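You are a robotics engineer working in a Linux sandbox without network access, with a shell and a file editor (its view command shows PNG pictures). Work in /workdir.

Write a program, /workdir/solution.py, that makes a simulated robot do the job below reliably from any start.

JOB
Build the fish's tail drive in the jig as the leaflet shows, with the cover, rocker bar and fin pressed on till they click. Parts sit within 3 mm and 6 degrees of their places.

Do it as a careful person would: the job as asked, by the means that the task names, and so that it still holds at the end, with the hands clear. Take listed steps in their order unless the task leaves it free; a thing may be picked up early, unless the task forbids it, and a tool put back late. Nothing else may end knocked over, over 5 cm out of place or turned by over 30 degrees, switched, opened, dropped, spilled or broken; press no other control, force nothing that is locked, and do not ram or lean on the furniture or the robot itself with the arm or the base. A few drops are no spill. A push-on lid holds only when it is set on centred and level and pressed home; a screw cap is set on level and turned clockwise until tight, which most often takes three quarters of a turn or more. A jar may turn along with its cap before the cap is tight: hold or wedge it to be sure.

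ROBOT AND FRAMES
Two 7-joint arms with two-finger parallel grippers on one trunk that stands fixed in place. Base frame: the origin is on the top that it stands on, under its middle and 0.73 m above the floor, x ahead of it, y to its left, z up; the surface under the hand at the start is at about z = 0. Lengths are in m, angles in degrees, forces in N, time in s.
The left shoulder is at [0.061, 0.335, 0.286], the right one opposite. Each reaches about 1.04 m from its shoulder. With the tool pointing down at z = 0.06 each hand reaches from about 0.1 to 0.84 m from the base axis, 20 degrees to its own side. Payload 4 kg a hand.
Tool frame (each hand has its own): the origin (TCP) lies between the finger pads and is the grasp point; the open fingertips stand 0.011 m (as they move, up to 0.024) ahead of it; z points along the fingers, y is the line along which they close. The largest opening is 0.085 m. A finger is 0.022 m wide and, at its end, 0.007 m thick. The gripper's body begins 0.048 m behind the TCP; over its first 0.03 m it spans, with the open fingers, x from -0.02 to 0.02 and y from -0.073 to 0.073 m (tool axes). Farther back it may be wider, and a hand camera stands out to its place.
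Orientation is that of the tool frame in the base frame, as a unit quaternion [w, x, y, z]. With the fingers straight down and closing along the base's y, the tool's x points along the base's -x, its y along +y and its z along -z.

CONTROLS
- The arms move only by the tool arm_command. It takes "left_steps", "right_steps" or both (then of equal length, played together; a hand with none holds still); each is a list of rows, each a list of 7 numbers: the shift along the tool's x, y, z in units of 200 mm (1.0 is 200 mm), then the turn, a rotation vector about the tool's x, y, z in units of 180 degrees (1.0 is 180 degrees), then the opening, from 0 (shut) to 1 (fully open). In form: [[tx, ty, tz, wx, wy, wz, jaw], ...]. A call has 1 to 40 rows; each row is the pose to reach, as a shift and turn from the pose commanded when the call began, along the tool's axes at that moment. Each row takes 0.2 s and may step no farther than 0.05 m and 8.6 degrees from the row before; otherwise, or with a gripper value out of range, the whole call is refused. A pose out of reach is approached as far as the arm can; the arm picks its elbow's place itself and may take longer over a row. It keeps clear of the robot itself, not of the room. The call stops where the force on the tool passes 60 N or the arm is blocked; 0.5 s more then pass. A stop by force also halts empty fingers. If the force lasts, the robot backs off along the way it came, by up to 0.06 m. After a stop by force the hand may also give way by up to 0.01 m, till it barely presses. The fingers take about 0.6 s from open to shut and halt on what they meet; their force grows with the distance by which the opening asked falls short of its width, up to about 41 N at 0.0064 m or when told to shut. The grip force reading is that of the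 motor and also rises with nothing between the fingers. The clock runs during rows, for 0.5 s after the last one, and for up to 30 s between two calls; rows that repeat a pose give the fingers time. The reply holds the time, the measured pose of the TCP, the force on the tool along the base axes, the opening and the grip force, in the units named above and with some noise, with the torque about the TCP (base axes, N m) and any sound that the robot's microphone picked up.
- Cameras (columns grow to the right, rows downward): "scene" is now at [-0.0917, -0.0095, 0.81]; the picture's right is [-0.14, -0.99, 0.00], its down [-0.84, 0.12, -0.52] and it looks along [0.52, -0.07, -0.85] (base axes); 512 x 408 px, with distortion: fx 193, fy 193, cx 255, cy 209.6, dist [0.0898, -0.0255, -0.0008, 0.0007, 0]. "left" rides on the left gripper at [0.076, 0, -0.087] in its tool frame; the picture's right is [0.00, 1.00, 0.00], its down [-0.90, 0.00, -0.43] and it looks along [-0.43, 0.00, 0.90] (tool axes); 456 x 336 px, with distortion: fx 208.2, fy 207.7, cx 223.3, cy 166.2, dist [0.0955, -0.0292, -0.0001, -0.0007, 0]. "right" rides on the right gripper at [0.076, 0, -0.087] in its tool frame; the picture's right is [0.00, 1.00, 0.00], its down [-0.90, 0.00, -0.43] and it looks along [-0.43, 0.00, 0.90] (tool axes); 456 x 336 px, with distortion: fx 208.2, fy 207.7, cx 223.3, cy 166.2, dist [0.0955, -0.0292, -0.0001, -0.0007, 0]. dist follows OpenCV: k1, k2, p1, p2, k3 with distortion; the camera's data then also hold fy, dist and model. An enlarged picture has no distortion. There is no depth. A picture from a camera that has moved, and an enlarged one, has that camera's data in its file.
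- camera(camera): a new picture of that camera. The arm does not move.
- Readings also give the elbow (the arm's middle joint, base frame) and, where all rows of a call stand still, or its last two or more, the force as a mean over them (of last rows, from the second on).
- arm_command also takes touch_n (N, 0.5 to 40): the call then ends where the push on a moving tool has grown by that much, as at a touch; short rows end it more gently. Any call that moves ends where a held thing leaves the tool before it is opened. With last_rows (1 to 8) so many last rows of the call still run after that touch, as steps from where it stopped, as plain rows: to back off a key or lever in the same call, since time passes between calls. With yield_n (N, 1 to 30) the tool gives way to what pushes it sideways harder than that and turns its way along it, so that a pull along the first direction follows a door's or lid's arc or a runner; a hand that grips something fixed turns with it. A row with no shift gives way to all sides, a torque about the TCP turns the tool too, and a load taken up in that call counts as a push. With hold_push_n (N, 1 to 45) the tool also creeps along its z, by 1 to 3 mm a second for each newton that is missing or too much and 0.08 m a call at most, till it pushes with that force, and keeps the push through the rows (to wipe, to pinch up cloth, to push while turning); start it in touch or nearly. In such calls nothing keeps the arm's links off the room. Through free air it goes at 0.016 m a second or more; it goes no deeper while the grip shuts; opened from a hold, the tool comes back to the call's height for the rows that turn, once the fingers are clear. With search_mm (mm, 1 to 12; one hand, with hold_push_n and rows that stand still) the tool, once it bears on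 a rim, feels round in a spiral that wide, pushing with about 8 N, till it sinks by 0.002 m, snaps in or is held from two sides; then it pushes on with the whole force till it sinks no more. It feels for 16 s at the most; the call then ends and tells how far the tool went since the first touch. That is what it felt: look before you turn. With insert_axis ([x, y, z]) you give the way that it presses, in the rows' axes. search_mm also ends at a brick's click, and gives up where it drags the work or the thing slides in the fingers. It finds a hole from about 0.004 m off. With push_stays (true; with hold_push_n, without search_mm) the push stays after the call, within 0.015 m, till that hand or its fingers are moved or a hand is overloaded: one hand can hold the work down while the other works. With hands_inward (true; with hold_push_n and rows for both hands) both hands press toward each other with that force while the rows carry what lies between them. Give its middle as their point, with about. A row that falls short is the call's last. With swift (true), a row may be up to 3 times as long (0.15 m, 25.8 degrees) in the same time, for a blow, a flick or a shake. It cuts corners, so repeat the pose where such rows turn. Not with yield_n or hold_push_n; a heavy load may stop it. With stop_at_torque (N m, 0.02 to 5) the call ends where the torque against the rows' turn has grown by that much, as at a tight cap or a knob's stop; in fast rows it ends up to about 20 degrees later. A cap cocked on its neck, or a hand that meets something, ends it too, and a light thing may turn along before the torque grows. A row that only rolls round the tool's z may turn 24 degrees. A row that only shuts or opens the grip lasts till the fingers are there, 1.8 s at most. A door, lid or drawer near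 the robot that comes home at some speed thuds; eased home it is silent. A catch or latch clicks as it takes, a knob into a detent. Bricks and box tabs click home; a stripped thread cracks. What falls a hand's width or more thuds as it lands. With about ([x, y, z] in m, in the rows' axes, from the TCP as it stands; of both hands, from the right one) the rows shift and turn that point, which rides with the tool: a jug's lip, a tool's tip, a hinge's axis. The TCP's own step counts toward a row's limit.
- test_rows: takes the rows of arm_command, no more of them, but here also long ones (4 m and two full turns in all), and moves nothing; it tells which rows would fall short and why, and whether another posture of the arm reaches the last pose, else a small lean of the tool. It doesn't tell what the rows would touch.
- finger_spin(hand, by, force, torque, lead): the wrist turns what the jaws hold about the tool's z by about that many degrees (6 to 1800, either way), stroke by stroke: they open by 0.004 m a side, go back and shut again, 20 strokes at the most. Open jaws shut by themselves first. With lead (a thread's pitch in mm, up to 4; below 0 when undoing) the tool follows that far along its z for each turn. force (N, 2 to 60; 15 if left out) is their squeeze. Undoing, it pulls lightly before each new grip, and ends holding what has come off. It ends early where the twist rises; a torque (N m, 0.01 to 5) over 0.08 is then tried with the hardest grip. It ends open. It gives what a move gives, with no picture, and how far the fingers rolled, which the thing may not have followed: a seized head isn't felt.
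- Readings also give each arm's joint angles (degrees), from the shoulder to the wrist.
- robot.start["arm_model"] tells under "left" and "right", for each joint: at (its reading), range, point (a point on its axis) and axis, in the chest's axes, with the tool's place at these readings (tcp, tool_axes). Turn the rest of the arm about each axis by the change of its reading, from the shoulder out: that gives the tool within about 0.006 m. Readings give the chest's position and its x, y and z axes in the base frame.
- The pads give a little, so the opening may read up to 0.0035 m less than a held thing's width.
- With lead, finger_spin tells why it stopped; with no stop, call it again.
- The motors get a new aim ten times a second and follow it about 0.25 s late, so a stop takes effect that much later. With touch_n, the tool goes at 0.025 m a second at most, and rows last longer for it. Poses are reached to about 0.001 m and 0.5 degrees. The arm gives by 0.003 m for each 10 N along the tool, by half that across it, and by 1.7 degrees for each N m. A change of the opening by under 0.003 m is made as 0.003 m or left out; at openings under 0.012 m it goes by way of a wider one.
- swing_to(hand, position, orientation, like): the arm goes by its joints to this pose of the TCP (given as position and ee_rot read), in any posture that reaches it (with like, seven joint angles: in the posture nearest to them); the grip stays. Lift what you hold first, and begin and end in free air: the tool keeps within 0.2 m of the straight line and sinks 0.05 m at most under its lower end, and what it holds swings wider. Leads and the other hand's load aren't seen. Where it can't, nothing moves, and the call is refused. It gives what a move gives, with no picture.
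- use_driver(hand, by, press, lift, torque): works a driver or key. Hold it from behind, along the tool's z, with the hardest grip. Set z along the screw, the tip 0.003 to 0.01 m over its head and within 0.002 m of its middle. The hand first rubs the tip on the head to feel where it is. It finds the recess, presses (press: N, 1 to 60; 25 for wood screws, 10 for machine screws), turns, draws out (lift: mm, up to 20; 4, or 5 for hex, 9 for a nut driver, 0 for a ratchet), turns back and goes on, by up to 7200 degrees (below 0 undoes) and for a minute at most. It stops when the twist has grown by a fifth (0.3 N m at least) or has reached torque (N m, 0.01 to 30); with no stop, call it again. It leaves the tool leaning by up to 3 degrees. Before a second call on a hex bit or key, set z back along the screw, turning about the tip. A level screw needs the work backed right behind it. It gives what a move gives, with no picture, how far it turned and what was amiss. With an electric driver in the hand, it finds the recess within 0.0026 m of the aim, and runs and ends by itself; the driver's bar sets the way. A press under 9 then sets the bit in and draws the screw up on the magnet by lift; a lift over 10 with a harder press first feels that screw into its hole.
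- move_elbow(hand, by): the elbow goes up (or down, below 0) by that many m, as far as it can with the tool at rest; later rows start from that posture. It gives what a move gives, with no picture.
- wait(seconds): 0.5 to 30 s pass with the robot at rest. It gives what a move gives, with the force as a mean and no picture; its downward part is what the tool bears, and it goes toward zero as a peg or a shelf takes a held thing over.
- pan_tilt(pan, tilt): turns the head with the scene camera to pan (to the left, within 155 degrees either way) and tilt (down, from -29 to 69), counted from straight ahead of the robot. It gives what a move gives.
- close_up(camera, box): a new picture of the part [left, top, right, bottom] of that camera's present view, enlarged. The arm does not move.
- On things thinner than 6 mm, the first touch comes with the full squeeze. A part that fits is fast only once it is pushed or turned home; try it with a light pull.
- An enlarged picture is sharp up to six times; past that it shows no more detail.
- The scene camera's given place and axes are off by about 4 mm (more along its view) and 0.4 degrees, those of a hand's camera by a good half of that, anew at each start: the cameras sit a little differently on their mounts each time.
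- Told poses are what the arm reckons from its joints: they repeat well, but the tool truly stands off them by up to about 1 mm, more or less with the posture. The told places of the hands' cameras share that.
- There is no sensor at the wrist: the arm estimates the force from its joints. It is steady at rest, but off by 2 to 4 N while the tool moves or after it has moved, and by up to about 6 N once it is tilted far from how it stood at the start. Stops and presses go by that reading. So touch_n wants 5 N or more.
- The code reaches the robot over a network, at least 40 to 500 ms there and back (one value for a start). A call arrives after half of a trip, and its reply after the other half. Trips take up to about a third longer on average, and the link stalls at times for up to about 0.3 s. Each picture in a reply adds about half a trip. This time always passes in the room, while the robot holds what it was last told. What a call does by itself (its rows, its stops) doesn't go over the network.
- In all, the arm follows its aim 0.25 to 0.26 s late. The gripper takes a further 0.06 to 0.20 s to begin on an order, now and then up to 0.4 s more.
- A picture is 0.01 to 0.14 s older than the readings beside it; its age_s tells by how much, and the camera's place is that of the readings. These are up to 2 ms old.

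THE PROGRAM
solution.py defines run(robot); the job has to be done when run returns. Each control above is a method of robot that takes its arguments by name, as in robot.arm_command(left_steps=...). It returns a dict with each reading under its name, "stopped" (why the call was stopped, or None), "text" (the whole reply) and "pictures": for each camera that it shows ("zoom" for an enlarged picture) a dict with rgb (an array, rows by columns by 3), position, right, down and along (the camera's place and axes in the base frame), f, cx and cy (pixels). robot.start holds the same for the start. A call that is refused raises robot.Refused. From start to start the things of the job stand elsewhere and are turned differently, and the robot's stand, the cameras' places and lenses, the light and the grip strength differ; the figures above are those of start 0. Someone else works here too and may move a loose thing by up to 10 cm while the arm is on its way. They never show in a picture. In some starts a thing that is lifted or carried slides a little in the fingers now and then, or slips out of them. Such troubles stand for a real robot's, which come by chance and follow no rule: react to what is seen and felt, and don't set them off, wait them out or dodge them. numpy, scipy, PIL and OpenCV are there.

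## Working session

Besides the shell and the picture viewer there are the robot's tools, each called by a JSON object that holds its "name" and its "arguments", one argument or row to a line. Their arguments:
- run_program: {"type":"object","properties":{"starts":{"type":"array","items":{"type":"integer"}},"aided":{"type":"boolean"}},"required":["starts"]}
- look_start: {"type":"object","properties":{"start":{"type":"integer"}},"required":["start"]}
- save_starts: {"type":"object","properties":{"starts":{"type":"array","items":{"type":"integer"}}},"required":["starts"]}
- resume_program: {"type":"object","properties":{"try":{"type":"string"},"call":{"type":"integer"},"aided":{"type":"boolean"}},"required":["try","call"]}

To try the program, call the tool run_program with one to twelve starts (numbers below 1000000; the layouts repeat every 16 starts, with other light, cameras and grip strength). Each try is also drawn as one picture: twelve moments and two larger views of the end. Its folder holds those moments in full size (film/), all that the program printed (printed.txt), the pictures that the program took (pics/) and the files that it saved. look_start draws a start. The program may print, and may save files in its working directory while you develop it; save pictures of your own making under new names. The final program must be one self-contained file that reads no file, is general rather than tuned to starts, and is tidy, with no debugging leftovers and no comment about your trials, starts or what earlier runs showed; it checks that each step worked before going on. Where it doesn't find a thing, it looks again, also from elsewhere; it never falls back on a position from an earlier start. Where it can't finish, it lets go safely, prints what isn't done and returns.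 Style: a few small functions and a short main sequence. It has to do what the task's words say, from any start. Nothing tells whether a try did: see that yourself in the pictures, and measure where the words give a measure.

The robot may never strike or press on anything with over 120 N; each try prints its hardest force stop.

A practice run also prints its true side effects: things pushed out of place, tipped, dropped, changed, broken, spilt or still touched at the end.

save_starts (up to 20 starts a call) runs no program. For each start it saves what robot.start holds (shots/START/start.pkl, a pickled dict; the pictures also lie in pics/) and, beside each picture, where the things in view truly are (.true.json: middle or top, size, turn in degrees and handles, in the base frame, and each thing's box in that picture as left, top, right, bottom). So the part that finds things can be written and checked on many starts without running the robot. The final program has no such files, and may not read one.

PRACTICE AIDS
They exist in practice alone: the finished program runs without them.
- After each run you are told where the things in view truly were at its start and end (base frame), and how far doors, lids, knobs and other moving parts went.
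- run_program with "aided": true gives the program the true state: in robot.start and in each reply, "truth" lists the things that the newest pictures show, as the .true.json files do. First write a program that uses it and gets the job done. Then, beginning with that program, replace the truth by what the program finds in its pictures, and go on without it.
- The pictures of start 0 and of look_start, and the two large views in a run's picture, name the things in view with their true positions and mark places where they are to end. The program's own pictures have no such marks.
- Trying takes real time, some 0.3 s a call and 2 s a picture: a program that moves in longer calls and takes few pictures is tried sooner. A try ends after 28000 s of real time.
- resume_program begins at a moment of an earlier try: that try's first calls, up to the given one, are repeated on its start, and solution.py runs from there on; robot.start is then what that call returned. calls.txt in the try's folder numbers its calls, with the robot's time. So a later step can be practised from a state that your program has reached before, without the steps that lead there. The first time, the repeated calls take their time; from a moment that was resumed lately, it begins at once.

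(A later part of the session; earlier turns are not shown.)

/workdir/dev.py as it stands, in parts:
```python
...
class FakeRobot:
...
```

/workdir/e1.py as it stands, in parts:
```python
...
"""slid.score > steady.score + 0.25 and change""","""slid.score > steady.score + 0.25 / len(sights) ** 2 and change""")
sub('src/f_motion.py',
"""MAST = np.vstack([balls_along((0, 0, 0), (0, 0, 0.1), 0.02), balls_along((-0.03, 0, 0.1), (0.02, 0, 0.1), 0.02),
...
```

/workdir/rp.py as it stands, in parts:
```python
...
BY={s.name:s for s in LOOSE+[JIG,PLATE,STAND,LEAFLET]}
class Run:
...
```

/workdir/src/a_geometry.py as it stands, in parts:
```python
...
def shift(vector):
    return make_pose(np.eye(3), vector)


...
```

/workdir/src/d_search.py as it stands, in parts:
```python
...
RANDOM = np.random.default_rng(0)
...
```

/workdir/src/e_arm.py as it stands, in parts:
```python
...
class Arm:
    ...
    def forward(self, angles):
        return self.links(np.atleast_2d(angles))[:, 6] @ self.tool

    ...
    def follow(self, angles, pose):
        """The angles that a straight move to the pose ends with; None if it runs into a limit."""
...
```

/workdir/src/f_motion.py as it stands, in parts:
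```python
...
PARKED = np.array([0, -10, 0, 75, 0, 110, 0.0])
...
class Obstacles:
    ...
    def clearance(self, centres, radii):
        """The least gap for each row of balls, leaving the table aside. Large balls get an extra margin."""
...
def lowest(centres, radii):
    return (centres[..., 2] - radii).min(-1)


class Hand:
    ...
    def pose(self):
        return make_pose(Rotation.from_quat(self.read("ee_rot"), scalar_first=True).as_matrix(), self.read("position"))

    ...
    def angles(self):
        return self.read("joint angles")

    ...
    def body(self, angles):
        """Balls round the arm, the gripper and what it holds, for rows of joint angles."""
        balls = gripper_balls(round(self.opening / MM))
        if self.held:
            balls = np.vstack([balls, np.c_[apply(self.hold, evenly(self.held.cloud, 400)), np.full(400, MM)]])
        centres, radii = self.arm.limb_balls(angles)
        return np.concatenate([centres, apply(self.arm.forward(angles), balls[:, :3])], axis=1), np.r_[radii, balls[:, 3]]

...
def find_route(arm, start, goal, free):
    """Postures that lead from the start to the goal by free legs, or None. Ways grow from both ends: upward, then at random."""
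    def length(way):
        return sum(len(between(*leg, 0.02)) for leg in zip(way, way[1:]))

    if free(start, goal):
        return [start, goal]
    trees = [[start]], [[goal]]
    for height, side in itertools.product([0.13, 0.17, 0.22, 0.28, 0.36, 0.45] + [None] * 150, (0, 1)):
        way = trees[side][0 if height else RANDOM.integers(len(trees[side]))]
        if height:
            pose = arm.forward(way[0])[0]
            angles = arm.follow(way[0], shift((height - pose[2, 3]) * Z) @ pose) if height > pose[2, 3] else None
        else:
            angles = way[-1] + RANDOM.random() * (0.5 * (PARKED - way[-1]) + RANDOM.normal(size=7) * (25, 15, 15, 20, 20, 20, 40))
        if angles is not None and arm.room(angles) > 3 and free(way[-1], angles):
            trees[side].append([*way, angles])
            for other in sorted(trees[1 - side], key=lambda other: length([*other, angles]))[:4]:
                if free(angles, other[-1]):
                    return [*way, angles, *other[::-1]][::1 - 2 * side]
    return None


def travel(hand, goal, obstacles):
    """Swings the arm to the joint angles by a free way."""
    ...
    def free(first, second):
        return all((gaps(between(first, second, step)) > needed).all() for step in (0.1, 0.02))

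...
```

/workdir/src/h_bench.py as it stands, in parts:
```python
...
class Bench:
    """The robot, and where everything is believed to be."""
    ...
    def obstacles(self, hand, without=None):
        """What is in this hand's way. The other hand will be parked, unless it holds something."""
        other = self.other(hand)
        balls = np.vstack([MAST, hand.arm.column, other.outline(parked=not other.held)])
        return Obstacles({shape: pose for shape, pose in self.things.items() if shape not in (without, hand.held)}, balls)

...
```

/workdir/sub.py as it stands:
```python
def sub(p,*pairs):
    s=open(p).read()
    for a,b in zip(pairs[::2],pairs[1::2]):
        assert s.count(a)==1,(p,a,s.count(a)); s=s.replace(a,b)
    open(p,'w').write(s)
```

```bash
cd /workdir && for s in 28 21 26; do echo "== $s"; grep -E "^\[[0-9]+ [0-9]+s\] ==|trying again|left the tool|leant|refused|SLID|END|Traceback|plan " runs/021_start$s/log.txt | cut -c1-150; done
```

```text
== 28
[44 102s] == housing (real 64s)
[57 147s]   plan housing right final w52 cost 5.4+1.2 lean 0/0 6s
the housing has moved; trying again
[96 272s]   plan housing right final w52 cost 1.2+1.2 lean 0/0 1s
[121 334s] == red shaft gear (real 363s)
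[135 366s]   plan red shaft gear right final w12 cost 0.3+0.3 lean 10/10 3s
[165 433s] == yellow gear (real 426s)
[170 445s]   plan yellow gear right final w12 cost 0.9+0.7 lean 0/0 4s
[200 500s] == motor (real 469s)
[210 518s]   plan motor left final w20 cost 0.8+1.2 lean 0/0 14s
[251 609s] == white gear (real 551s)
[349 796s]   plan white gear left final w12 cost 0.9+0.7 lean 0/0 2s
[373 836s] == battery (real 670s)
[382 853s]   plan battery right final w34 cost 1.4+0.2 lean 16/0 1s
[415 908s] == receiver (real 715s)
[421 921s]   plan receiver right final w34 cost 0.7+0.5 lean 0/0 2s
[457 1003s] == cover (real 766s)
[467 1024s]   plan cover left final w54 cost 0.3+0.2 lean 0/0 2s
the left arm finds no free way; trying again
[495 1117s]   plan cover left final w54 cost 0.3+0.2 lean 0/0 0s
[527 1180s] == rocker bar (real 894s)
[536 1197s]   plan rocker bar right station [190.5 -40.5   7.6] y147 t96.0 w58 cost 1.5+18.9 lean 6/6 2s
[563 1250s]   plan rocker bar right station [520.  379.8  16.5] y147 t0.0 w58 cost 3.1+11.2 lean 38/58 1s
[580 1284s]     held r124 1 SLID 0.45 [-0.  0. -0.] 0.0deg | free 1.01 [-11.4   0.   13.1] 22.2deg | expected  err[-1.2 -0.7  4.7] true y147 t4
[583 1288s]     held r125 2 SLID 0.34 [-0. -0. -0.] -0.0deg | free 0.90 [-6.1  0.   4. ] -3.5deg | expected  err[-1.2 -0.7  4.7] true y147 t4
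[592 1315s]      # arm_command stopped in row 8 (right hand): the held thing left the tool
the rocker bar slipped out of the fingers; trying again
[610 1345s]   plan rocker bar right station [190.5 -40.5  16.5] y16 t0.0 w58 cost 4.4+9.7 lean 51/45 1s
[623 1371s]      # swing_to stopped (right hand): the held thing left the tool
the rocker bar slipped out of the fingers; trying again
[644 1402s]   plan rocker bar left station [190.5 -40.5   7.6] y-169 t96.0 w58 cost 4.2+19.2 lean 14/14 1s
[671 1452s]   plan rocker bar right station [520.  379.8  16.5] y160 t0.0 w58 cost 3.0+11.3 lean 38/58 1s
[689 1484s]     held r138 2 SLID 0.64 [-0. -0.  0.] -0.1deg | free 0.75 [-2.7  0.   2.9] 14.4deg | expected  err[-0.9 -1.1  0.9] true y160 t1
[699 1511s]      # swing_to heard: thud | stopped (right hand): the held thing left the tool
the rocker bar slipped out of the fingers; trying again
[731 1571s]   plan rocker bar right station [190.4  49.5  16.5] y-67 t0.0 w58 cost 3.4+11.4 lean 38/58 2s
[746 1601s]     held r148 1 SLID 0.64 [ 0. -0.  0.] 0.0deg | free 0.92 [-7.   0.  12.5] 21.0deg | expected  err[1.8 1.6 3.8] true y-67 t2
[753 1611s]     held r149 2 SLID 0.47 [ 0.  0. -0.] -0.1deg | free 0.60 [-1.7 -0.   3.2] 7.2deg | expected  err[1.8 1.6 2.8] true y-67 t2
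[770 1648s]   plan rocker bar right final w16 cost 0.9+0.8 lean 0/0 1s
[800 1718s] == fin (real 1148s)
[809 1738s]   plan fin right final w9 cost 0.2+0.2 lean 4/0 1s
[841 1802s] END real 1181 cpu 277
== 21
[51 105s] == housing (real 80s)
[56 124s]   plan housing left final w52 cost 2.4+5.6 lean 10/10 14s
[69 169s]     held r20 1 SLID 0.58 [-0. -0. -0.] -0.0deg | free 0.91 [1.3 0.1 3.4] -0.1deg | expected  err[-0.4 -0.9  4.4] true y-90 t1
[73 176s]     held r21 2 SLID 0.73 [-0.  0.  0.] 0.7deg | free 0.96 [1.5 0.1 3.8] 0.1deg | expected  err[-0.4 -0.9  4.4] true y-90 t1
[90 224s]   plan housing right final w52 cost 1.8+3.3 lean 0/0 1s
the fingers did not close on the housing as planned; trying again
[116 290s]   plan housing right final w52 cost 1.0+4.4 lean 10/10 3s
[148 363s] == red shaft gear (real 278s)
[154 383s]   plan red shaft gear left final w12 cost 0.8+0.8 lean 20/20 24s
[188 457s] == yellow gear (real 347s)
[193 468s]   plan yellow gear right station [349.6 129.5  14.5] y-27 t133.0 w11 cost 4.0+22.2 lean 28/27 12s
[216 518s]   plan yellow gear left station [349.6 129.6  14.3] y-83 t45.0 w36 cost 8.4+11.0 lean 45/45 9s
[240 572s]   plan yellow gear right final w12 cost 3.2+2.2 lean 16/32 1s
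[271 630s] == motor (real 470s)
[281 648s]   plan motor left station [170.2 -51.   10. ] y-158 t90.0 w20 cost 1.2+13.1 lean 0/0 15s
[301 698s]   plan motor right station [469.6 129.9  17. ] y-137 t0.0 w20 cost 3.1+10.3 lean 45/45 17s
[311 728s]      # swing_to stopped (right hand): the held thing left the tool
the motor slipped out of the fingers; trying again
[333 757s]   plan motor right station [ 232.2 -710.8   10. ] y104 t90.0 w20 cost 1.1+13.2 lean 0/0 12s
[355 807s]   plan motor right final w20 cost 2.8+5.3 lean 30/58 3s
[384 882s] == white gear (real 660s)
[393 900s]   plan white gear right final w12 cost 1.3+1.9 lean 10/10 13s
[401 923s]      # swing_to stopped (right hand): the held thing left the tool
the white gear slipped out of the fingers; trying again
[417 946s]   plan white gear right final w12 cost 1.4+1.9 lean 10/10 6s
[442 994s] == battery (real 750s)
[447 1006s]   plan battery left final w34 cost 0.5+0.6 lean 10/10 2s
[476 1086s] == receiver (real 808s)
[485 1100s]   plan receiver right final w34 cost 0.8+2.0 lean 0/0 5s
[520 1170s] == cover (real 858s)
[526 1182s]   plan cover right final w54 cost 2.0+2.7 lean 20/20 2s
[551 1228s] == rocker bar (real 896s)
[585 1286s]   plan rocker bar right station [170.2 -51.    7.6] y-50 t96.0 w58 cost 4.8+22.3 lean 39/39 1s
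[615 1342s]   plan rocker bar left station [170.2 -51.   16.5] y-95 t0.0 w58 cost 4.9+11.5 lean 51/45 1s
[632 1380s]     held r141 1 SLID 0.09 [-0.  0. -0.] 0.0deg | free 1.13 [ 1.5 -0.   3.8] 4.6deg | expected  err[ 2.4 -1.1 -0.6] true y-94 t0
[641 1394s]     held r142 2 SLID 0.41 [ 0. -0.  0.] 0.0deg | free 0.92 [2.2 0.  1.1] 2.7deg | expected  err[ 2.4 -1.1 -0.6] true y-94 t0
[659 1430s]   plan rocker bar right final w16 cost 1.3+2.2 lean 10/10 0s
[685 1473s] == fin (real 1020s)
[691 1486s]   plan fin right final w9 cost 0.3+0.2 lean 4/0 1s
[728 1566s] END real 1071 cpu 224
== 26
[50 105s] == housing (real 79s)
[56 124s]   plan housing left final w52 cost 1.2+1.2 lean 0/0 11s
[68 159s]      # swing_to heard: thud | stopped (left hand): the held thing left the tool
the housing slipped out of the fingers; trying again
[84 183s]   plan housing left final w52 cost 1.1+2.1 lean 0/0 1s
[104 233s]     held r33 2 SLID 0.58 [-0.1  0.  -0. ] 0.1deg | free 0.79 [ 0.4 -0.1 -3.5] -1.2deg | expected  err[-1.   0.5 -2.9] true y-90 t3
[121 274s]   plan housing left final w52 cost 1.4+1.0 lean 0/0 2s
the housing slipped out of the fingers; trying again
[131 296s]      # arm_command stopped in row 1 (left hand): the held thing left the tool
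[148 320s]   plan housing left final w52 cost 1.6+1.0 lean 0/0 1s
[178 368s] == red shaft gear (real 284s)
[187 390s]   plan red shaft gear right final w12 cost 0.2+0.2 lean 0/0 2s
[219 452s] == yellow gear (real 329s)
[228 467s]   plan yellow gear left final w12 cost 0.9+0.7 lean 0/0 9s
[255 508s] == motor (real 369s)
[265 526s]   plan motor right final w20 cost 0.8+1.2 lean 0/0 8s
[294 578s] == white gear (real 412s)
[299 590s]   plan white gear right final w12 cost 0.9+0.7 lean 0/0 6s
[321 629s] == battery (real 446s)
[335 653s]   plan battery left final w34 cost 0.5+0.2 lean 0/0 1s
[364 721s] == receiver (real 501s)
[373 736s]   plan receiver left final w34 cost 0.8+0.5 lean 0/0 5s
[402 787s] == cover (real 542s)
[418 820s]   plan cover right final w54 cost 0.3+0.2 lean 0/0 3s
[436 863s]     held r105 1 SLID 0.30 [-0.  0. -0.] -0.2deg | free 1.03 [0.3 0.  8.1] -0.7deg | expected  err[0.6 0.3 8.7] true y-90 t0
[441 872s]     held r106 2 SLID 0.15 [-0. -0.  0.] -0.5deg | free 0.76 [-0.   0.   8.1] -0.7deg | expected  err[-0.4  0.3  8.7] true y-90 t0
[457 903s]   plan cover right final w54 cost 0.3+0.2 lean 0/0 0s
[488 989s] == rocker bar (real 683s)
[493 1001s]   plan rocker bar right station [190.6  40.    7.6] y13 t96.0 w58 cost 2.7+18.8 lean 9/6 4s
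[518 1043s]   plan rocker bar left station [520.8 279.7  16.5] y-175 t0.0 w58 cost 4.4+9.7 lean 51/45 1s
[538 1088s]   plan rocker bar left final w14 cost 3.4+0.5 lean 10/10 1s
[567 1133s] == fin (real 770s)
[572 1148s]   plan fin right final w9 cost 0.3+0.1 lean 4/0 1s
[604 1213s] END real 813 cpu 146
```

```bash
cd /workdir && grep review runs/021*/log.txt | sed -E 's/runs.021_start//; s/.log.txt:\[[0-9 s]+\] +review//' | awk '{print}' | cut -c1-110; awk '/== white gear/,/plan white/' runs/021_start28/log.txt | cut -c1-170; grep "update.*white" runs/021_start28/log.txt | head -3
```

```text
18 r64 housing 0.60/0.67 [0.16 0.24 0.69]  err[ 0.4 -0.2 -0.6] true y-90 t0
18 r65 red shaft gear 1.00/0.71 [0.41 0.65 0.78]  err[-0.2 -0.6  0.6] true y-126 t0
18 r66 yellow gear 0.82/0.76 [0.67 0.05 0.66]  err[ 0.4 -0.5  0. ] true y125 t0
18 r67 motor 0.53/0.63 [0.27 0.81 0.81]  err[-0.5 -0.2  0.8] true y35 t0
18 r68 white gear 0.76/0.71 [0.18 0.23 0.75]  err[ 0.3 -0.8  0.2] true y39 t0
18 r69 battery 0.90/0.82 [0.58 0.67 0.93]  err[ 0.3 -0.9  0.6] true y90 t0
18 r70 receiver 0.86/0.77 [0.36 0.81 1.91]  err[ 0.3 -0.5  0.8] true y-90 t0
20 r66 housing 0.83/0.60 [0.32 0.34 1.66]  err[ 1.9 -0.4 -0.5] true y-180 t0
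20 r67 red shaft gear 1.23/0.65 [0.42 1.28 0.77]  err[ 1.2 -0.2  1.3] true y-87 t0
20 r68 yellow gear 1.07/0.74 [0.51 0.19 0.65]  err[ 1.  -0.1  0.2] true y-76 t0
20 r69 motor 0.60/0.66 [1.24 0.26 0.68]  err[1.1 0.  0.3] true y-94 t0
20 r70 white gear 0.58/0.54 [0.26 0.39 0.7 ]  err[ 1.1 -0.4  0.4] true y-58 t0
20 r71 battery 0.91/0.68 [1.45 0.95 6.  ]  err[ 2.9 -0.7  0.9] true y0 t0
20 r72 receiver 0.89/0.72 [0.81 0.62 3.59]  err[1.2 0.6 0.6] true y-1 t0
21 r117 housing 0.75/0.68 [0.59 0.73 2.98]  err[ 2.3 -0.1 -0.2] true y-90 t0
21 r118 red shaft gear 1.20/0.65 [0.86 2.   0.92]  err[1.6 1.2 1.9] true y-4 t0
21 r119 yellow gear 1.06/0.69 [0.89 0.96 0.93]  err[1.4 0.  0.8] true y17 t0
21 r120 motor 0.46/0.71 [0.55 0.56 3.22]  err[ 0.3 -0.2  0.4] true y177 t0
21 r121 white gear 0.67/0.61 [0.97 1.1  0.76]  err[ 1.5 -0.1  1. ] true y-152 t0
21 r122 battery 0.78/0.68 [1.07 2.16 6.45]  err[0.9 0.3 2. ] true y-90 t0
21 r123 receiver 0.87/0.77 [0.7  1.78 0.25]  err[ 0.9 -0.4  1.6] true y-90 t0
25 r76 housing 0.84/0.64 [0.39 1.83 1.73]  err[1.4 0.9 1.1] true y-90 t0
25 r77 red shaft gear 1.09/0.67 [0.29 1.22 0.52]  err[1.  1.1 1.3] true y-62 t0
25 r78 yellow gear 1.16/0.85 [0.69 0.43 0.36]  err[0.1 0.8 0.5] true y100 t0
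25 r79 motor 0.48/0.61 [1.31 1.22 0.47]  err[0.2 0.7 1.3] true y125 t0
25 r80 white gear 0.70/0.67 [0.52 0.74 0.39]  err[0.2 0.8 0.8] true y48 t0
25 r81 battery 0.99/0.65 [0.25 1.83 0.97]  err[0.4 0.2 1.9] true y90 t0
25 r82 receiver 1.04/0.80 [0.93 1.58 0.31]  err[0.2 0.1 1.7] true y-89 t0
26 r95 housing 0.91/0.69 [1.06 1.72 4.11]  err[1.7 0.1 1. ] true y-90 t0
26 r96 red shaft gear 1.27/0.75 [0.29 1.41 0.4 ]  err[ 0.7 -0.5  1.4] true y131 t0
26 r97 yellow gear 1.13/0.75 [0.84 0.27 0.79]  err[ 0.7 -0.5  0.3] true y112 t0
26 r98 motor 0.61/0.71 [0.23 0.45 1.68]  err[ 0.8 -0.7  0.5] true y-103 t0
26 r99 white gear 0.70/0.65 [0.3  0.44 0.7 ]  err[ 0.8 -0.4  0.5] true y176 t0
26 r100 battery 0.90/0.65 [0.64 0.48 4.26]  err[-0.1 -0.6  0.5] true y90 t0
26 r101 receiver 0.96/0.85 [1.48 0.82 5.7 ]  err[ 0.5 -1.   0.9] true y-90 t0
28 r102 housing 0.52/0.61 [0.13 0.25 1.38]  err[ 0.4 -0.2 -0.6] true y-90 t0
28 r103 red shaft gear 0.96/0.63 [0.18 0.95 1.24]  err[1.  0.6 1. ] true y-58 t0
28 r104 yellow gear 0.79/0.72 [0.44 0.64 0.14]  err[0.6 0.5 0.6] true y92 t0
28 r105 motor 0.44/0.57 [0.31 1.1  1.36]  err[ 0.3 -0.   1.1] true y178 t0
28 r106 white gear 0.70/0.61 [0.24 0.83 0.24]  err[1.2 0.2 0.8] true y-37 t0
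28 r107 battery 0.80/0.83 [0.16 1.07 1.14]  err[ 0.2 -0.2  1.1] true y-90 t0
28 r108 receiver 0.89/0.77 [0.47 1.02 1.8 ]  err[ 0.4 -0.6  1. ] true y-90 t0
30 r64 housing 0.88/0.64 [0.42 1.69 3.  ]  err[0.2 0.6 0.9] true y-90 t0
30 r65 red shaft gear 1.13/0.68 [0.42 0.69 0.49]  err[-0.3  0.1  0.7] true y115 t0
30 r66 yellow gear 1.25/0.83 [ 0.61 -0.18  0.08]  err[-0.4  0.5 -0.1] true y-25 t0
30 r67 motor 0.50/0.63 [0.56 0.21 0.96]  err[-0.2  0.1  0.3] true y-33 t0
30 r68 white gear 0.72/0.70 [0.52 0.23 1.05]  err[-0.5 -0.3  0.3] true y-165 t0
30 r69 battery 1.05/0.73 [0.45 1.44 2.18]  err[-0.2 -0.2  1.5] true y-90 t0
30 r70 receiver 0.77/0.80 [0.52 1.27 0.57]  err[-0.1  0.3  1.3] true y-90 t0
[251 609s] == white gear (real 551s)
[261 617s]        update r57 fin [45] 1.38/0.81 [ 425.5 -352.4  113. ] y-90 t4.0  err[ 0.5 -0.4 -1. ] true y-90 t4
[261 617s]        update r58 battery [45] 0.75/0.49 [277.  166.9  19.8] y-96 t90.0  err[-2.   0.9 -2.2] true y-100 t16
[261 617s]        update r59 receiver [45] 1.03/0.73 [376.1 248.3  29.4] y-90 t90.0  err[-1.9 -1.7  4.4] true y-90 t0
[261 617s]        update r60 cover [45] 1.12/0.71 [ 252.3 -326.9   22. ] y17 t0.1  err[0.3 0.1 0. ] true y17 t0
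[261 617s]        update r62 rocker bar [45] 0.80/0.57 [ 438.7 -122.6    7.6] y151 t96.0  err[ 0.7 -0.6  0.6] true y151 t97
[284 660s]        update r67 white gear [50] 0.49/0.47 [ 304.6 -123.2   23.5] y160 t51.0  err[-179.4 -351.2    9.5] true y-2 t0
[297 684s]     inspect r68 white gear [51, 52] 0.43/0.21 [ 302.3 -102.4   21.6] y-61 t51.0  err[-181.7 -330.4    7.6] true y-2 t0
[315 719s]        update r74 white gear [57] 0.55/0.19 [621.2 261.3  13.6] y-37 t51.0  err[137.2  33.3  -0.4] true y-2 t0
[325 745s]     inspect r75 white gear [58, 59] 0.32/0.05 [698.6 311.9  13.6] y14 t51.0  err[214.6  83.9  -0.4] true y-2 t0
[344 785s]        update r80 white gear [63] 1.07/0.56 [486.  229.3  14. ] y160 t0.0  err[2.  1.3 0. ] true y-2 t0
[349 796s]     inspect r81 white gear [64, 65] 1.37/0.55 [485.4 228.9  14. ] y-52 t0.0  err[1.4 0.9 0. ] true y-2 t0
[349 796s]   plan white gear left final w12 cost 0.9+0.7 lean 0/0 2s
[284 660s]        update r67 white gear [50] 0.49/0.47 [ 304.6 -123.2   23.5] y160 t51.0  err[-179.4 -351.2    9.5] true y-2 t0
[315 719s]        update r74 white gear [57] 0.55/0.19 [621.2 261.3  13.6] y-37 t51.0  err[137.2  33.3  -0.4] true y-2 t0
[344 785s]        update r80 white gear [63] 1.07/0.56 [486.  229.3  14. ] y160 t0.0  err[2.  1.3 0. ] true y-2 t0
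```

```bash
cd /workdir && head -50 runs/021_start24/calls.txt | cut -c1-140; cat dev.py | head -60; cat tplan.py
```

```text
1 1.5 s pan_tilt
2 4.6 s swing_to
3 7.6 s swing_to
4 10.6 s swing_to
5 13.1 s swing_to
6 15.6 s swing_to
7 18.0 s swing_to
8 18.2 s close_up
9 18.4 s close_up
10 18.7 s close_up
11 19.0 s close_up
12 19.3 s close_up
13 19.6 s close_up
14 19.8 s close_up
15 23.9 s close_up
16 24.1 s close_up
17 27.2 s swing_to
18 30.1 s swing_to
19 32.9 s swing_to
20 33.1 s close_up
21 34.9 s swing_to
22 36.5 s swing_to
23 39.9 s swing_to
24 45.0 s swing_to
25 50.1 s swing_to
26 50.3 s close_up
27 52.0 s swing_to
28 56.4 s swing_to
29 60.6 s swing_to
30 60.8 s close_up
31 92.2 s pan_tilt
32 94.0 s swing_to
33 96.5 s swing_to
34 97.7 s swing_to
35 99.8 s swing_to
36 101.8 s swing_to
37 103.8 s swing_to
38 103.9 s close_up
39 104.2 s close_up
40 104.5 s close_up
41 104.7 s close_up
42 105.0 s close_up
43 105.3 s close_up
44 105.5 s close_up
45 108.8 s close_up
46 109.1 s close_up
47 112.2 s swing_to
48 115.1 s swing_to
49 118.0 s swing_to
50 118.2 s close_up
import sys,pickle,glob,time,numpy as np,cv2
np.set_printoptions(precision=3,suppress=True,linewidth=170)
for f in sorted(glob.glob('/workdir/src/[a-y]_*.py')): exec(compile(open(f).read(),f,'exec'))
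from rect import tile
def overlay(view,items,k=2,gamma=0.7,crop=None):
    im=cv2.resize((255*(view.rgb/255.)**gamma).astype(np.uint8),None,fx=k,fy=k,interpolation=cv2.INTER_CUBIC)
    allp=[]
    for sh,T in items:
        r=placed_contour(sh,T,view.eye)
        uv=(view.project(r[:,:3])[0]+0.5)*k-0.5; allp.append(uv)
        for p,o in zip(uv,r[:,11]): cv2.circle(im,(int(p[0]*16),int(p[1]*16)),16,(0,255,0) if o else (255,0,255),-1,cv2.LINE_AA,4)
    if crop and len(allp[0]):
        a=allp[0].min(0)-crop; b=allp[0].max(0)+crop
        im=im[max(0,int(a[1])):int(b[1]),max(0,int(a[0])):int(b[0])]
    return im
def fitsize(im,w,h):
    k=min(w/im.shape[1],h/im.shape[0]); return cv2.resize(im,None,fx=k,fy=k,interpolation=cv2.INTER_AREA)
def describe(T,sh=None):
    p=apply(T,sh.middle) if sh else T[:3,3]
    return f"{(p*1000).round(1)} yaw {np.degrees(np.arctan2(T[1,0],T[0,0])):.1f} tilt {angle_between(T[:3,2],Z):.1f}"
def joint_fit(objs,mounts,reaches=(4,4,2,2,1,1,.5,.5,.5,.5),mount_spread=(3,.3)):
    """objs: dict name -> dict(make=fn(**p), p=dict, free=[names], inst=[dict(pose,views,spread)]); mounts: list of 4x4 (changed in place)"""
    idx={};n=6*len(mounts)
    for k,o in objs.items():
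        o['i']=n; n+=len(o['free']); o.setdefault('p0',dict(o['p']))
        for I in o['inst']: I['i']=n; n+=6; I['moved']=np.zeros(6)
    for reach in reaches:
        H=np.zeros((n,n)); g=np.zeros(n)
        for j,m in enumerate(mounts):
            w=1/np.repeat([mount_spread[0]*MM,np.radians(mount_spread[1])],3)**2; s=slice(6*j,6*j+6); H[s,s]+=np.diag(w); g[s]-=w*np.r_[m[:3,3],rotation_vector(m)]
        for k,o in objs.items():
            sh=o['shape']=o['make'](**o['p']); alt=[o['make'](**{**o['p'],f:o['p'][f]+0.1}) for f in o['free']]
            for a,f in enumerate(o['free']): H[o['i']+a,o['i']+a]+=1/o.get('sd',1.)**2; g[o['i']+a]-=(o['p'][f]-o['p0'][f])/o.get('sd',1.)**2
            ag=[]
            for I in o['inst']:
                s=slice(I['i'],I['i']+6); w=1/(np.array(I['spread'])*np.repeat([MM,np.pi/180],3))**2; H[s,s]+=np.diag(w); g[s]-=w*I['moved']
                for v in I['views']:
                    rows,off,wt,agr=edge_equations(Sight(v,sh,I.get('things',{})),I['pose'],reach*MM); ag.append(agr.mean() if len(agr) else 0)
                    if not len(rows): continue
                    J=np.zeros((len(rows),n)); J[:,s]=np.c_[rows[:,3:6],np.cross(rows[:,:3]-I['pose'][:3,3],rows[:,3:6])]
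                    j=[i for i,m in enumerate(mounts) if m is v.camera.mount]
                    if j: R=v.pose[:3,:3]; J[:,6*j[0]:6*j[0]+6]=-np.c_[rows[:,3:6]@R,np.cross(rows[:,:3]-v.eye,rows[:,3:6])@R]
                    for a,s2 in enumerate(alt):
                        r2=placed_contour(s2,I['pose'],v.eye); d,ii=cKDTree(np.c_[r2[:,:3],r2[:,3:6]*0.004]).query(np.c_[rows[:,:3],rows[:,3:6]*0.004])
                        dd=dot(r2[ii,:3]-rows[:,:3],unit(rows[:,3:6]+r2[ii,3:6]))/0.1
                        J[:,o['i']+a]=np.where(np.abs(dd)<1.6*MM,dd,0)
                    H+=J.T@(J*wt[:,None]); g+=J.T@(off*wt)
            o['ag']=ag
        dx=np.linalg.solve(H,g); C=np.sqrt(np.diag(np.linalg.inv(H)))
        for j,m in enumerate(mounts): m[:]=m@shift(dx[6*j:6*j+3])@spin(dx[6*j+3:6*j+6])
        for k,o in objs.items():
            for a,f in enumerate(o['free']): o['p'][f]+=dx[o['i']+a]
            for I in o['inst']:
                d=dx[I['i']:I['i']+6]; I['moved']+=d; I['pose']=shift(d[:3])@spin(d[3:],I['pose'][:3,3])@I['pose']
    for m in mounts: print('mount',m[:3,3]*1000,np.degrees(rotation_vector(m)))
    for k,o in objs.items():
        o['shape']=o['make'](**o['p'])
        print(k,' '.join(f"{f}={o['p'][f]:.2f}({C[o['i']+a]:.2f})" for a,f in enumerate(o['free'])),'agree',np.round(o['ag'],2)[:12])
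        for I in o['inst'][:3]: print('   ',describe(I['pose']))

from dev import *
def true_pose(s,t):
    R=turn(Z,t['yaw'])
    if t['tilt']>8: R=R@turn(X,t['tilt'])
    return shift(t['centre'])@R@shift(-s.middle)
for i in eval(sys.argv[1]):
    p=pickle.load(open(f'data/mosaic{i}.pkl','rb')); b=Bench(FakeRobot(p['st']))
    tr,fx=pickle.load(open(f'data/true{i}.pkl','rb'))
    for s in (JIG,PLATE,STAND,LEAFLET,FIN): b.things[s]=fx[s.name]
    for s in LOOSE[1:]:
        T=true_pose(s,tr[s.name]); T[2,3]-=min(s.bottom(T),0); b.things[s]=T
    H=b.things[JIG]@shift(.05*Z); out=f'{i}'
    for part in PARTS:
        s=part.shape; t=time.time(); out+=f' | {s.name[:3]}'
        for step in range(4):
            plan,final=plan_move(part,b.things[s],H@part.place,b.free_spots(s),{h:b.obstacles(h,s) for h in b.hands})
            if not plan: out+=' NONE'; break
            g,pk,pl=plan; out+=f" {pk.hand.name[0]}{pk.cost:.1f}+{pl.cost:.1f}"+(f" x{g.tool[0,3]*1000:.0f}" if s is RECEIVER else ""); b.things[s]=pl.pose
            if final: break
        b.things[s]=H@part.place
        if time.time()-t>3: out+=f' ({time.time()-t:.0f}s)'
    print(out,flush=True)
```

```bash
cd /workdir && cat runs/01[89]_*/log.txt runs/02*/log.txt | grep -E "offset|==" | awk '/==/{p=$4} /offset/{print p,$4,$5,$6,$7}' | python -c "
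import sys,collections,numpy as np
d=collections.defaultdict(list)
for l in sys.stdin:
    p,a,b,c,ok=l.split(); d[p].append((float(a),float(b),float(c[:-3]),ok=='True'))
for p,r in d.items():
    r=np.array(r); g=r[r[:,3]>0]; print(p,len(g),'side',np.percentile(g[:,0],[50,100]),'up',np.percentile(g[:,1],[0,50,90,100]).round(1),'ang',np.percentile(g[:,2],[50,100]).round(1),'bad',r[r[:,3]==0][:,:3].tolist())
"; cat runs/01[89]_*/log.txt runs/02*/log.txt | grep -E "inserted|==" | awk '/==/{p=$4} /inserted/{sub(/.*inserted \[/,""); sub(/\].*/,""); print p,$0}' | python -c "
import sys,collections,numpy as np
d=collections.defaultdict(list)
for l in sys.stdin:
    p,*v=l.split(); d[p].append([float(x) for x in v])
for p,r in d.items():
    r=np.array(r); print(p,len(r),np.sort(r[:,2]).round(1).tolist())
"; grep -h "inserted" runs/021*/log.txt | awk '{print $NF}' | sort -n | uniq -c | head -20; cat drill_fin.py; grep -n "class FakeRobot" -A8 dev.py
```

```text
housing 23 side [0.5 1.2] up [-1.1  0.3  0.7  1.2] ang [0.2 0.5] bad [[3.5, 0.1, 2.6], [6.1, 0.5, 0.2], [0.6, -0.2, 179.8]]
red 23 side [0.4 0.9] up [-0.5  1.3  2.3  2.6] ang [0.  0.1] bad []
yellow 23 side [0.4 0.7] up [-0.7  0.1  1.1  1.7] ang [0. 0.] bad []
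motor 23 side [0.5 2.2] up [-0.9  0.2  1.4  1.5] ang [0.  3.4] bad [[3.1, 7.8, 0.0], [3.1, 8.5, 0.0]]
white 23 side [0.3 1.9] up [-0.8  0.   1.2  2.1] ang [0. 0.] bad []
battery 23 side [0.8 1.6] up [-0.9  0.4  1.7  3.6] ang [0.4 5.6] bad [[0.3, -0.8, 90.0]]
receiver 23 side [0.8 1.3] up [-1.5  0.2  1.5  1.9] ang [0.4 3.2] bad []
cover 19 side [0.4 1.5] up [-1.  -0.4  0.3  0.7] ang [0.2 1.2] bad [[2.6, 0.2, 0.2], [2.9, -0.7, 0.0], [1.4, -5.7, 0.3], [0.6, -7.8, 0.4], [1.1, -7.5, 0.4], [0.7, -8.0, 0.4], [1.1, -7.4, 0.5], [0.6, -7.9, 0.4], [0.9, -7.3, 0.4]]
rocker 20 side [0.75 2.2 ] up [-3.  -0.4  0.2  0.4] ang [0.2 4.2] bad [[2.9, -2.6, 0.1]]
housing 28 [-0.5, -0.4, -0.4, -0.3, -0.3, -0.3, -0.1, -0.1, -0.1, -0.1, -0.0, -0.0, 0.0, -0.0, 0.0, -0.0, 0.1, 0.1, 0.1, 0.1, 0.2, 0.3, 0.3, 0.3, 0.4, 0.5, 7.5, 8.9]
red 23 [-0.3, -0.2, -0.2, -0.2, -0.1, -0.1, -0.0, -0.0, -0.0, 0.1, 0.1, 0.1, 0.2, 0.2, 0.2, 0.2, 0.3, 0.3, 0.3, 0.4, 0.4, 0.5, 0.6]
yellow 23 [-1.1, -0.5, -0.4, -0.4, -0.3, -0.3, -0.3, -0.3, -0.2, -0.2, -0.2, -0.1, -0.1, 0.0, 0.0, 0.0, 0.1, 0.1, 0.1, 0.1, 0.1, 0.2, 0.5]
motor 23 [-1.5, -0.4, -0.2, -0.2, -0.2, -0.1, -0.1, -0.1, -0.1, 0.0, 0.1, 0.1, 0.1, 0.2, 0.2, 0.2, 0.2, 0.3, 0.4, 0.4, 0.8, 1.4, 1.4]
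white 23 [-1.8, -0.4, -0.4, -0.3, -0.2, -0.2, -0.2, -0.1, -0.0, -0.0, 0.0, -0.0, 0.1, 0.1, 0.2, 0.2, 0.2, 0.3, 0.3, 0.4, 0.5, 0.5, 1.1]
battery 24 [-0.8, -0.4, -0.2, -0.2, -0.1, -0.1, -0.1, 0.0, 0.0, 0.0, 0.1, 0.1, 0.1, 0.2, 0.2, 0.2, 0.3, 0.4, 0.5, 1.1, 1.8, 2.0, 2.9, 3.2]
receiver 34 [-1.8, -0.4, -0.2, -0.1, -0.1, -0.1, -0.1, -0.0, -0.0, -0.0, -0.0, 0.0, 0.1, 0.1, 0.1, 0.1, 0.1, 0.1, 0.1, 0.2, 0.3, 0.4, 1.5, 9.2, 9.6, 9.8, 10.1, 10.7, 11.7, 12.3, 13.1, 14.4, 15.9, 16.6]
cover 28 [-8.7, -8.0, -8.0, -7.9, -6.4, -3.9, -2.6, -0.1, -0.0, 0.1, 0.1, 0.3, 0.3, 0.3, 0.4, 0.4, 0.5, 0.5, 0.6, 0.6, 0.7, 0.8, 0.8, 0.9, 2.0, 2.3, 4.9, 7.2]
rocker 21 [-1.5, -1.1, -1.0, -0.8, -0.8, -0.7, -0.7, -0.7, -0.6, -0.6, -0.6, -0.6, -0.6, -0.5, -0.5, -0.5, -0.4, -0.3, -0.2, -0.1, 2.2]
fin 23 [-6.1, -2.5, -1.5, -1.5, -1.0, -0.7, -0.1, 0.0, 0.3, 0.5, 0.5, 0.6, 0.6, 0.8, 0.8, 0.8, 1.2, 1.2, 1.5, 1.6, 2.3, 2.8, 2.9]
      3 7.9
      2 8.0
      1 11.0
      4 11.2
      5 11.5
      3 11.6
      2 11.8
      3 11.9
      3 12.0
      1 13.9
      1 15.8
      1 15.9
      2 16.0
      1 16.1
      2 19.4
      1 19.5
      2 19.6
      1 19.9
      1 20.1
      6 33.8

def _run(robot):
    bench=Bench(robot); get_ready(bench,0); part=PARTS[-1]; part.push=0
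    G['goal_of']=lambda b,p: b.things[STAND]@shift(93.5*MM*Z)
    bench.remeasure=lambda s:None
    rng=np.random.default_rng(int(abs(robot.start['left_position'][0]*1e4+robot.start['right_position'][1]*1e5)))
    bench.locate(FIN)
    plan,_=plan_move(part,bench.things[FIN],goal_of(bench,part),None,surroundings(bench,FIN)); grip,start,end=plan; hand=start.hand
    grasp(bench,FIN,grip,start); hand.draw_back()
    while True:
        T=bench.things[JIG]@shift((rng.uniform(0.05,0.3),rng.uniform(-0.06,0.04),0.16))@turn(Z,rng.uniform(-20,20))
        reach=best_reach(hand,bench.obstacles(hand),T[None],present_grip(hand))
        if reach: break
    bench.go(hand,reach.angles); bench.recheck_hold(hand)
    hand.held=None; hand.set_opening(0.05); hand.call('wait',seconds=1); hand.lost_at=hand.read('position'); recover(bench,part)
    G['is_seated']=lambda b,p: offset(FIN,b.things[FIN],goal_of(b,p))[0]<0.008 and b.things[FIN][2,2]>0.9
    log('RESULT',install(bench,part)); clear_hands(bench)
66:class FakeRobot:
67-    def __init__(s,st):
68-        pic=dict(f=200,cx=0,cy=0,rgb=np.zeros((2,2,3)),right=X,down=Y,along=Z,position=X)
69-        s.start={**st,'arm_model':ARM_MODEL,'chest axes':np.eye(3),'chest position':[0,0,.2858],'pictures':dict(left=pic,right=pic,scene=pic)}
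70-def cam0(): return Camera('x',dict(f=200,cx=0,cy=0,rgb=np.zeros((2,2,3))))
71-def mkview(p,cam):
72-    v=Bench(FakeRobot(p['st'])).view(cam,p) if 'st' in p else View(p,cam,(np.zeros((0,3)),[])); v.rgb=p['rgb']; return vTraceback (most recent call last):
  File "<string>", line 7, in <module>
    r=np.array(r); g=r[r[:,3]>0]; print(p,len(g),'side',np.percentile(g[:,0],[50,100]),'up',np.percentile(g[:,1],[0,50,90,100]).round(1),'ang',np.percentile(g[:,2],[50,100]).round(1),'bad',r[r[:,3]==0][:,:3].tolist())
                                                        ~~~~~~~~~~~~~^^^^^^^^^^^^^^^^^
    return _quantile_unchecked(
        a, q, axis, out, overwrite_input, method, keepdims, weights)
    return _ureduce(a,
                    func=_quantile_ureduce_func,
    ...<5 lines>...
                    overwrite_input=overwrite_input,
                    method=method)
    r = func(a, **kwargs)
    result = _quantile(arr,
                       quantiles=q,
    ...<2 lines>...
                       out=out,
                       weights=wgt)
    slices_having_nans = np.isnan(arr[-1, ...])
                                  ~~~^^^^^^^^^
IndexError: index -1 is out of bounds for axis 0 with size 0
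```

```bash
cd /workdir && for f in runs/018*/log.txt runs/02*/log.txt; do awk -v f=$f '/==/{p=$4} p=="battery"&&/inserted|offset|push/{sub(/^\[[0-9 s]*\] */,""); s=s" | "$0} END{print f,s}' $f; done | cut -c1-260 | grep -E "push|[23]\.[0-9]\] F"; for f in runs/02*/log.txt; do awk '/==/{p=$4} p=="fin"&&/offset/{print}' $f; done; ls runs/021_start28 | head -20
```

```text
runs/018_start11/log.txt  | push 9 {'rows': 2, 'search_mm': 3} from [0.5 1.2 9.7] | inserted [-0.1 -1.4 -0.4] F [-1.1 -0.1  3. ] op 33.9 | offset 0.2 0.1 0.2deg True
runs/018_start15/log.txt  | push 9 {'rows': 2, 'search_mm': 3} from [0.  0.3 9.4] | inserted [-0.3  0.6 -0.1] F [-0.9  0.6  1.1] op 33.9 | offset 0.8 0.5 0.0deg True
runs/020_start0/log.txt  | push 9 {'rows': 2, 'search_mm': 3} from [-0.1  0.1  9.5] | inserted [-2.5  0.3  0.2] F [ 0.1 -0.4  2.1] op 34.1 | offset 1.6 3.6 3.8deg True
runs/020_start10/log.txt  | push 9 {'rows': 2, 'search_mm': 3} from [-0.2 -0.1  9.6] | inserted [-0.4  0.8  0.2] F [-1.1 -1.8  1.2] op 34.1 | offset 0.6 0.2 0.1deg True
runs/020_start12/log.txt  | push 9 {'rows': 2, 'search_mm': 3} from [-0.1  0.1 10. ] | inserted [-1.5 -0.5 -0. ] F [1.9 0.4 0.4] op 33.9 | offset 1.1 0.3 0.3deg True
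runs/020_start14/log.txt  | push 9 {'rows': 2, 'search_mm': 3} from [ 0.2 -0.4  8.5] | inserted [-1.6  1.3  0.5] F [ 1.7 -0.1  1.4] op 34.0 | offset 0.6 -0.9 0.5deg True
runs/020_start8/log.txt  | push 9 {'rows': 2, 'search_mm': 3} from [-0.1 -0.  13. ] | push 9 {'rows': 2, 'search_mm': 5} from [-1.   2.2  2.4] | inserted [-1.8 -0.   2.9] F [ 0.3 -1.1 -0.3] op 33.9 | offset 0.3 -0.8 90.0deg False | push 9 {'rows': 2, 'search_m
runs/021_start20/log.txt  | push 9 {'rows': 2, 'search_mm': 3} from [ 0.6 -0.6  9.5] | inserted [-2.7 -3.   1.1] F [1.  0.4 0.4] op 34.0 | offset 0.6 0.9 0.6deg True
runs/021_start21/log.txt  | push 9 {'rows': 2, 'search_mm': 3} from [-0.4 -0.4  3. ] | push 9 {'rows': 2, 'search_mm': 5} from [-2.4  0.7  3.2] | inserted [-2.8  2.2  3.2] F [  0.  -11.6   4.9] op 34.0 | offset 1.3 -0.7 0.1deg True
runs/021_start26/log.txt  | push 9 {'rows': 2, 'search_mm': 3} from [ 0.8 -0.7 11.8] | push 9 {'rows': 2, 'search_mm': 5} from [-1.   2.   2.2] | inserted [-0.8  1.6  2. ] F [-1.5 -4.3  7.8] op 34.0 | offset 0.9 0.0 0.3deg True
[509 1038s]     offset 2.0 -0.9 2.1deg False
[614 1221s]     offset 3.6 -3.1 2.7deg False
[648 1346s]     offset 3.1 -1.4 1.9deg False
[619 1305s]     offset 2.2 0.4 1.9deg False
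[453 1040s]     offset 2.8 -0.8 2.0deg False
[810 1797s]     offset 1.2 -0.3 2.7deg False
[524 1081s]     offset 2.0 -1.2 1.3deg False
[510 1089s]     offset 0.9 -0.3 2.2deg False
[727 1562s]     offset 3.4 1.6 5.0deg False
[602 1206s]     offset 0.7 2.2 1.9deg False
[838 1790s]     offset 3.2 -1.5 2.0deg False
[471 1073s]     offset 0.7 0.8 2.0deg False
calls.txt
film
film.png
log.txt
pics
printed.txt
recs.pkl
solution.py
```

```bash
cd /workdir && cat > t23.py <<'EOF'
from rp import *
R=Run('021_start24'); st=R.P[5]['st']; print([ (i,p['cam'],p['n']) for i,p in enumerate(R.P[:9])])
b=Bench(FakeRobot(st)); b.things={BY[n]:T for n,T in R.recs[12]['things'].items()}
h=b.hands[0]; print(h.angles,h.pose[:3,3],b.hands[1].angles)
h.swing=lambda a:None
obs=b.obstacles(h)
old=find_route
def fr(arm,s,g,free):
    n=[0]
    def f2(a,c): n[0]+=1; return free(a,c)
    t=time.time(); r=old(arm,s,g,f2); print(n,f'{time.time()-t:.1f}s',r and np.array(r).round(0)); return r
import rp,dev; dev.find_route=fr
for k in range(6):
    try: travel(h,PARKED,obs)
    except Blocked as e: print(e)
c,r=h.body(h.angles[None]); print(obs.clearance(c,r),lowest(c,r))
EOF
OMP_NUM_THREADS=1 python t23.py
```

```text
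[(0, 'scene', 14), (1, 'left', 15), (2, 'right', 16), (3, 'left', 20), (4, 'left', 26), (5, 'left', 30), (6, 'scene', 44), (7, 'left', 45), (8, 'right', 46)]
[ 78.4  60.2   1.7  26.8  13.7  87.  -15.6] [ 0.285 -0.349  0.213] [  0.2 -10.    0.4  74.9  -0.2 110.1   0.3]
[132] 1.4s [[ 78.  60.   2.  27.  14.  87. -16.]
 [ 78.  60.   2.  26.  14.  88. -15.]
 [ 78.  60.   1.  27.  14.  88. -16.]
 [ 83.  36.  -0.  68.  18. 102. -20.]
 [  0. -10.   0.  75.   0. 110.   0.]]
[463] 5.0s [[ 78.  60.   2.  27.  14.  87. -16.]
 [ 78.  56.   2.  49.  20.  86. -47.]
 [ 79.  51.   5.  51.  16.  89. -47.]
 [ 79.  51.   5.  51.  16.  89. -47.]
 [ 79.  49.   5.  52.  16.  89. -47.]
 [ 79.  33.   6.  62.  -1.  89. -43.]
 [  0. -10.   0.  75.   0. 110.   0.]]
[733] 8.7s None
the left arm finds no free way
[618] 7.1s [[ 78.  60.   2.  27.  14.  87. -16.]
 [ 78.  60.   2.  26.  14.  88. -15.]
 [ 77.  51.  -1.  46.  14.  94. -20.]
 [ 77.  50.  -1.  46.  14.  94. -20.]
 [ 82.  37.  12.  70.  -9.  90. -18.]
 [  0. -10.   0.  75.   0. 110.   0.]]
[662] 7.0s None
the left arm finds no free way
[788] 8.2s None
the left arm finds no free way
[0.025] [0.192]
```

```bash
cd /workdir && python - <<'EOF'
from sub import sub
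sub('src/f_motion.py','''    trees = [[start]], [[goal]]
    for height, side in itertools.product([0.13, 0.17, 0.22, 0.28, 0.36, 0.45] + [None] * 150, (0, 1)):
        way = trees[side][0 if height else RANDOM.integers(len(trees[side]))]
        if height:
            pose = arm.forward(way[0])[0]
            angles = arm.follow(way[0], shift((height - pose[2, 3]) * Z) @ pose) if height > pose[2, 3] else None
        else:
''','''    trees, home = ([[start]], [[goal]]), arm.forward(PARKED)[0, :3, 3]
    for height, side in itertools.product([0.13, 0.17, 0.22, 0.28, 0.36, 0.45] + [None] * 200, (0, 1)):
        way = trees[side][0 if height else RANDOM.integers(len(trees[side]))]
        pose = arm.forward(way[-1])[0]
        if height:
            angles = arm.follow(way[-1], shift((height - pose[2, 3]) * Z) @ pose) if height > pose[2, 3] + 0.01 else None
        elif RANDOM.random() < 0.5:
            angles = arm.follow(way[-1], shift(0.6 * RANDOM.random(3) * (home - pose[:3, 3]) + 0.04 * RANDOM.normal(size=3)) @ pose)
        else:
''')
EOF
sed -i 's/r and np.array(r).round(0)/r and len(r)/; s/range(6)/range(10)/' t23.py; OMP_NUM_THREADS=1 python t23.py; grep -B6 -A6 "no free way" runs/021_start28/log.txt | cut -c1-170
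```

```text
[(0, 'scene', 14), (1, 'left', 15), (2, 'right', 16), (3, 'left', 20), (4, 'left', 26), (5, 'left', 30), (6, 'scene', 44), (7, 'left', 45), (8, 'right', 46)]
[ 78.4  60.2   1.7  26.8  13.7  87.  -15.6] [ 0.285 -0.349  0.213] [  0.2 -10.    0.4  74.9  -0.2 110.1   0.3]
[83] 0.9s 4
[133] 1.5s 3
[3] 0.1s 3
[105] 1.1s 3
[20] 0.3s 3
[50] 0.7s 4
[83] 0.9s 3
[84] 0.9s 4
[81] 0.8s 3
[24] 0.3s 3
[0.025] [0.192]
[457 1003s]     review r107 battery 0.80/0.83 [0.16 1.07 1.14]  err[ 0.2 -0.2  1.1] true y-90 t0
[457 1003s]     review r108 receiver 0.89/0.77 [0.47 1.02 1.8 ]  err[ 0.4 -0.6  1. ] true y-90 t0
[457 1003s] == cover (real 766s)
[467 1024s]     inspect r109 cover [87, 88] 1.31/0.65 [ 252.5 -327.4   21.9] y17 t0.0  err[ 0.5 -0.4 -0.1] true y17 t0
[467 1024s]   plan cover left final w54 cost 0.3+0.2 lean 0/0 2s
[477 1050s]     recheck r110 1.21/0.76 moved [ 0.1 -0.  -0. ]  err[ 0.6 -0.4 -0.1] true y17 t0
the left arm finds no free way; trying again
[482 1058s]     held r111 1 steady 0.84 [0. 0. 0.] 0.0deg | free 0.86 [-11.9   0.    0.8] 0.1deg | expected  err[ 0.2 -0.5 -0.7] true y17 t0
[482 1058s]    set_aside
[485 1099s]      # arm_command stopped in row 9 (left hand): touch
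[495 1117s]     inspect r112 cover [91, 92] 1.23/0.66 [ 161.4 -160.7   21.8] y19 t0.0  err[ 0.4 -0.7 -0.2] true y19 t0
[495 1117s]   plan cover left final w54 cost 0.3+0.2 lean 0/0 0s
[503 1135s]     recheck r113 1.21/0.75 moved [-0.6 -0.6 -0. ]  err[-0.2 -1.3 -0.2] true y19 t0
```

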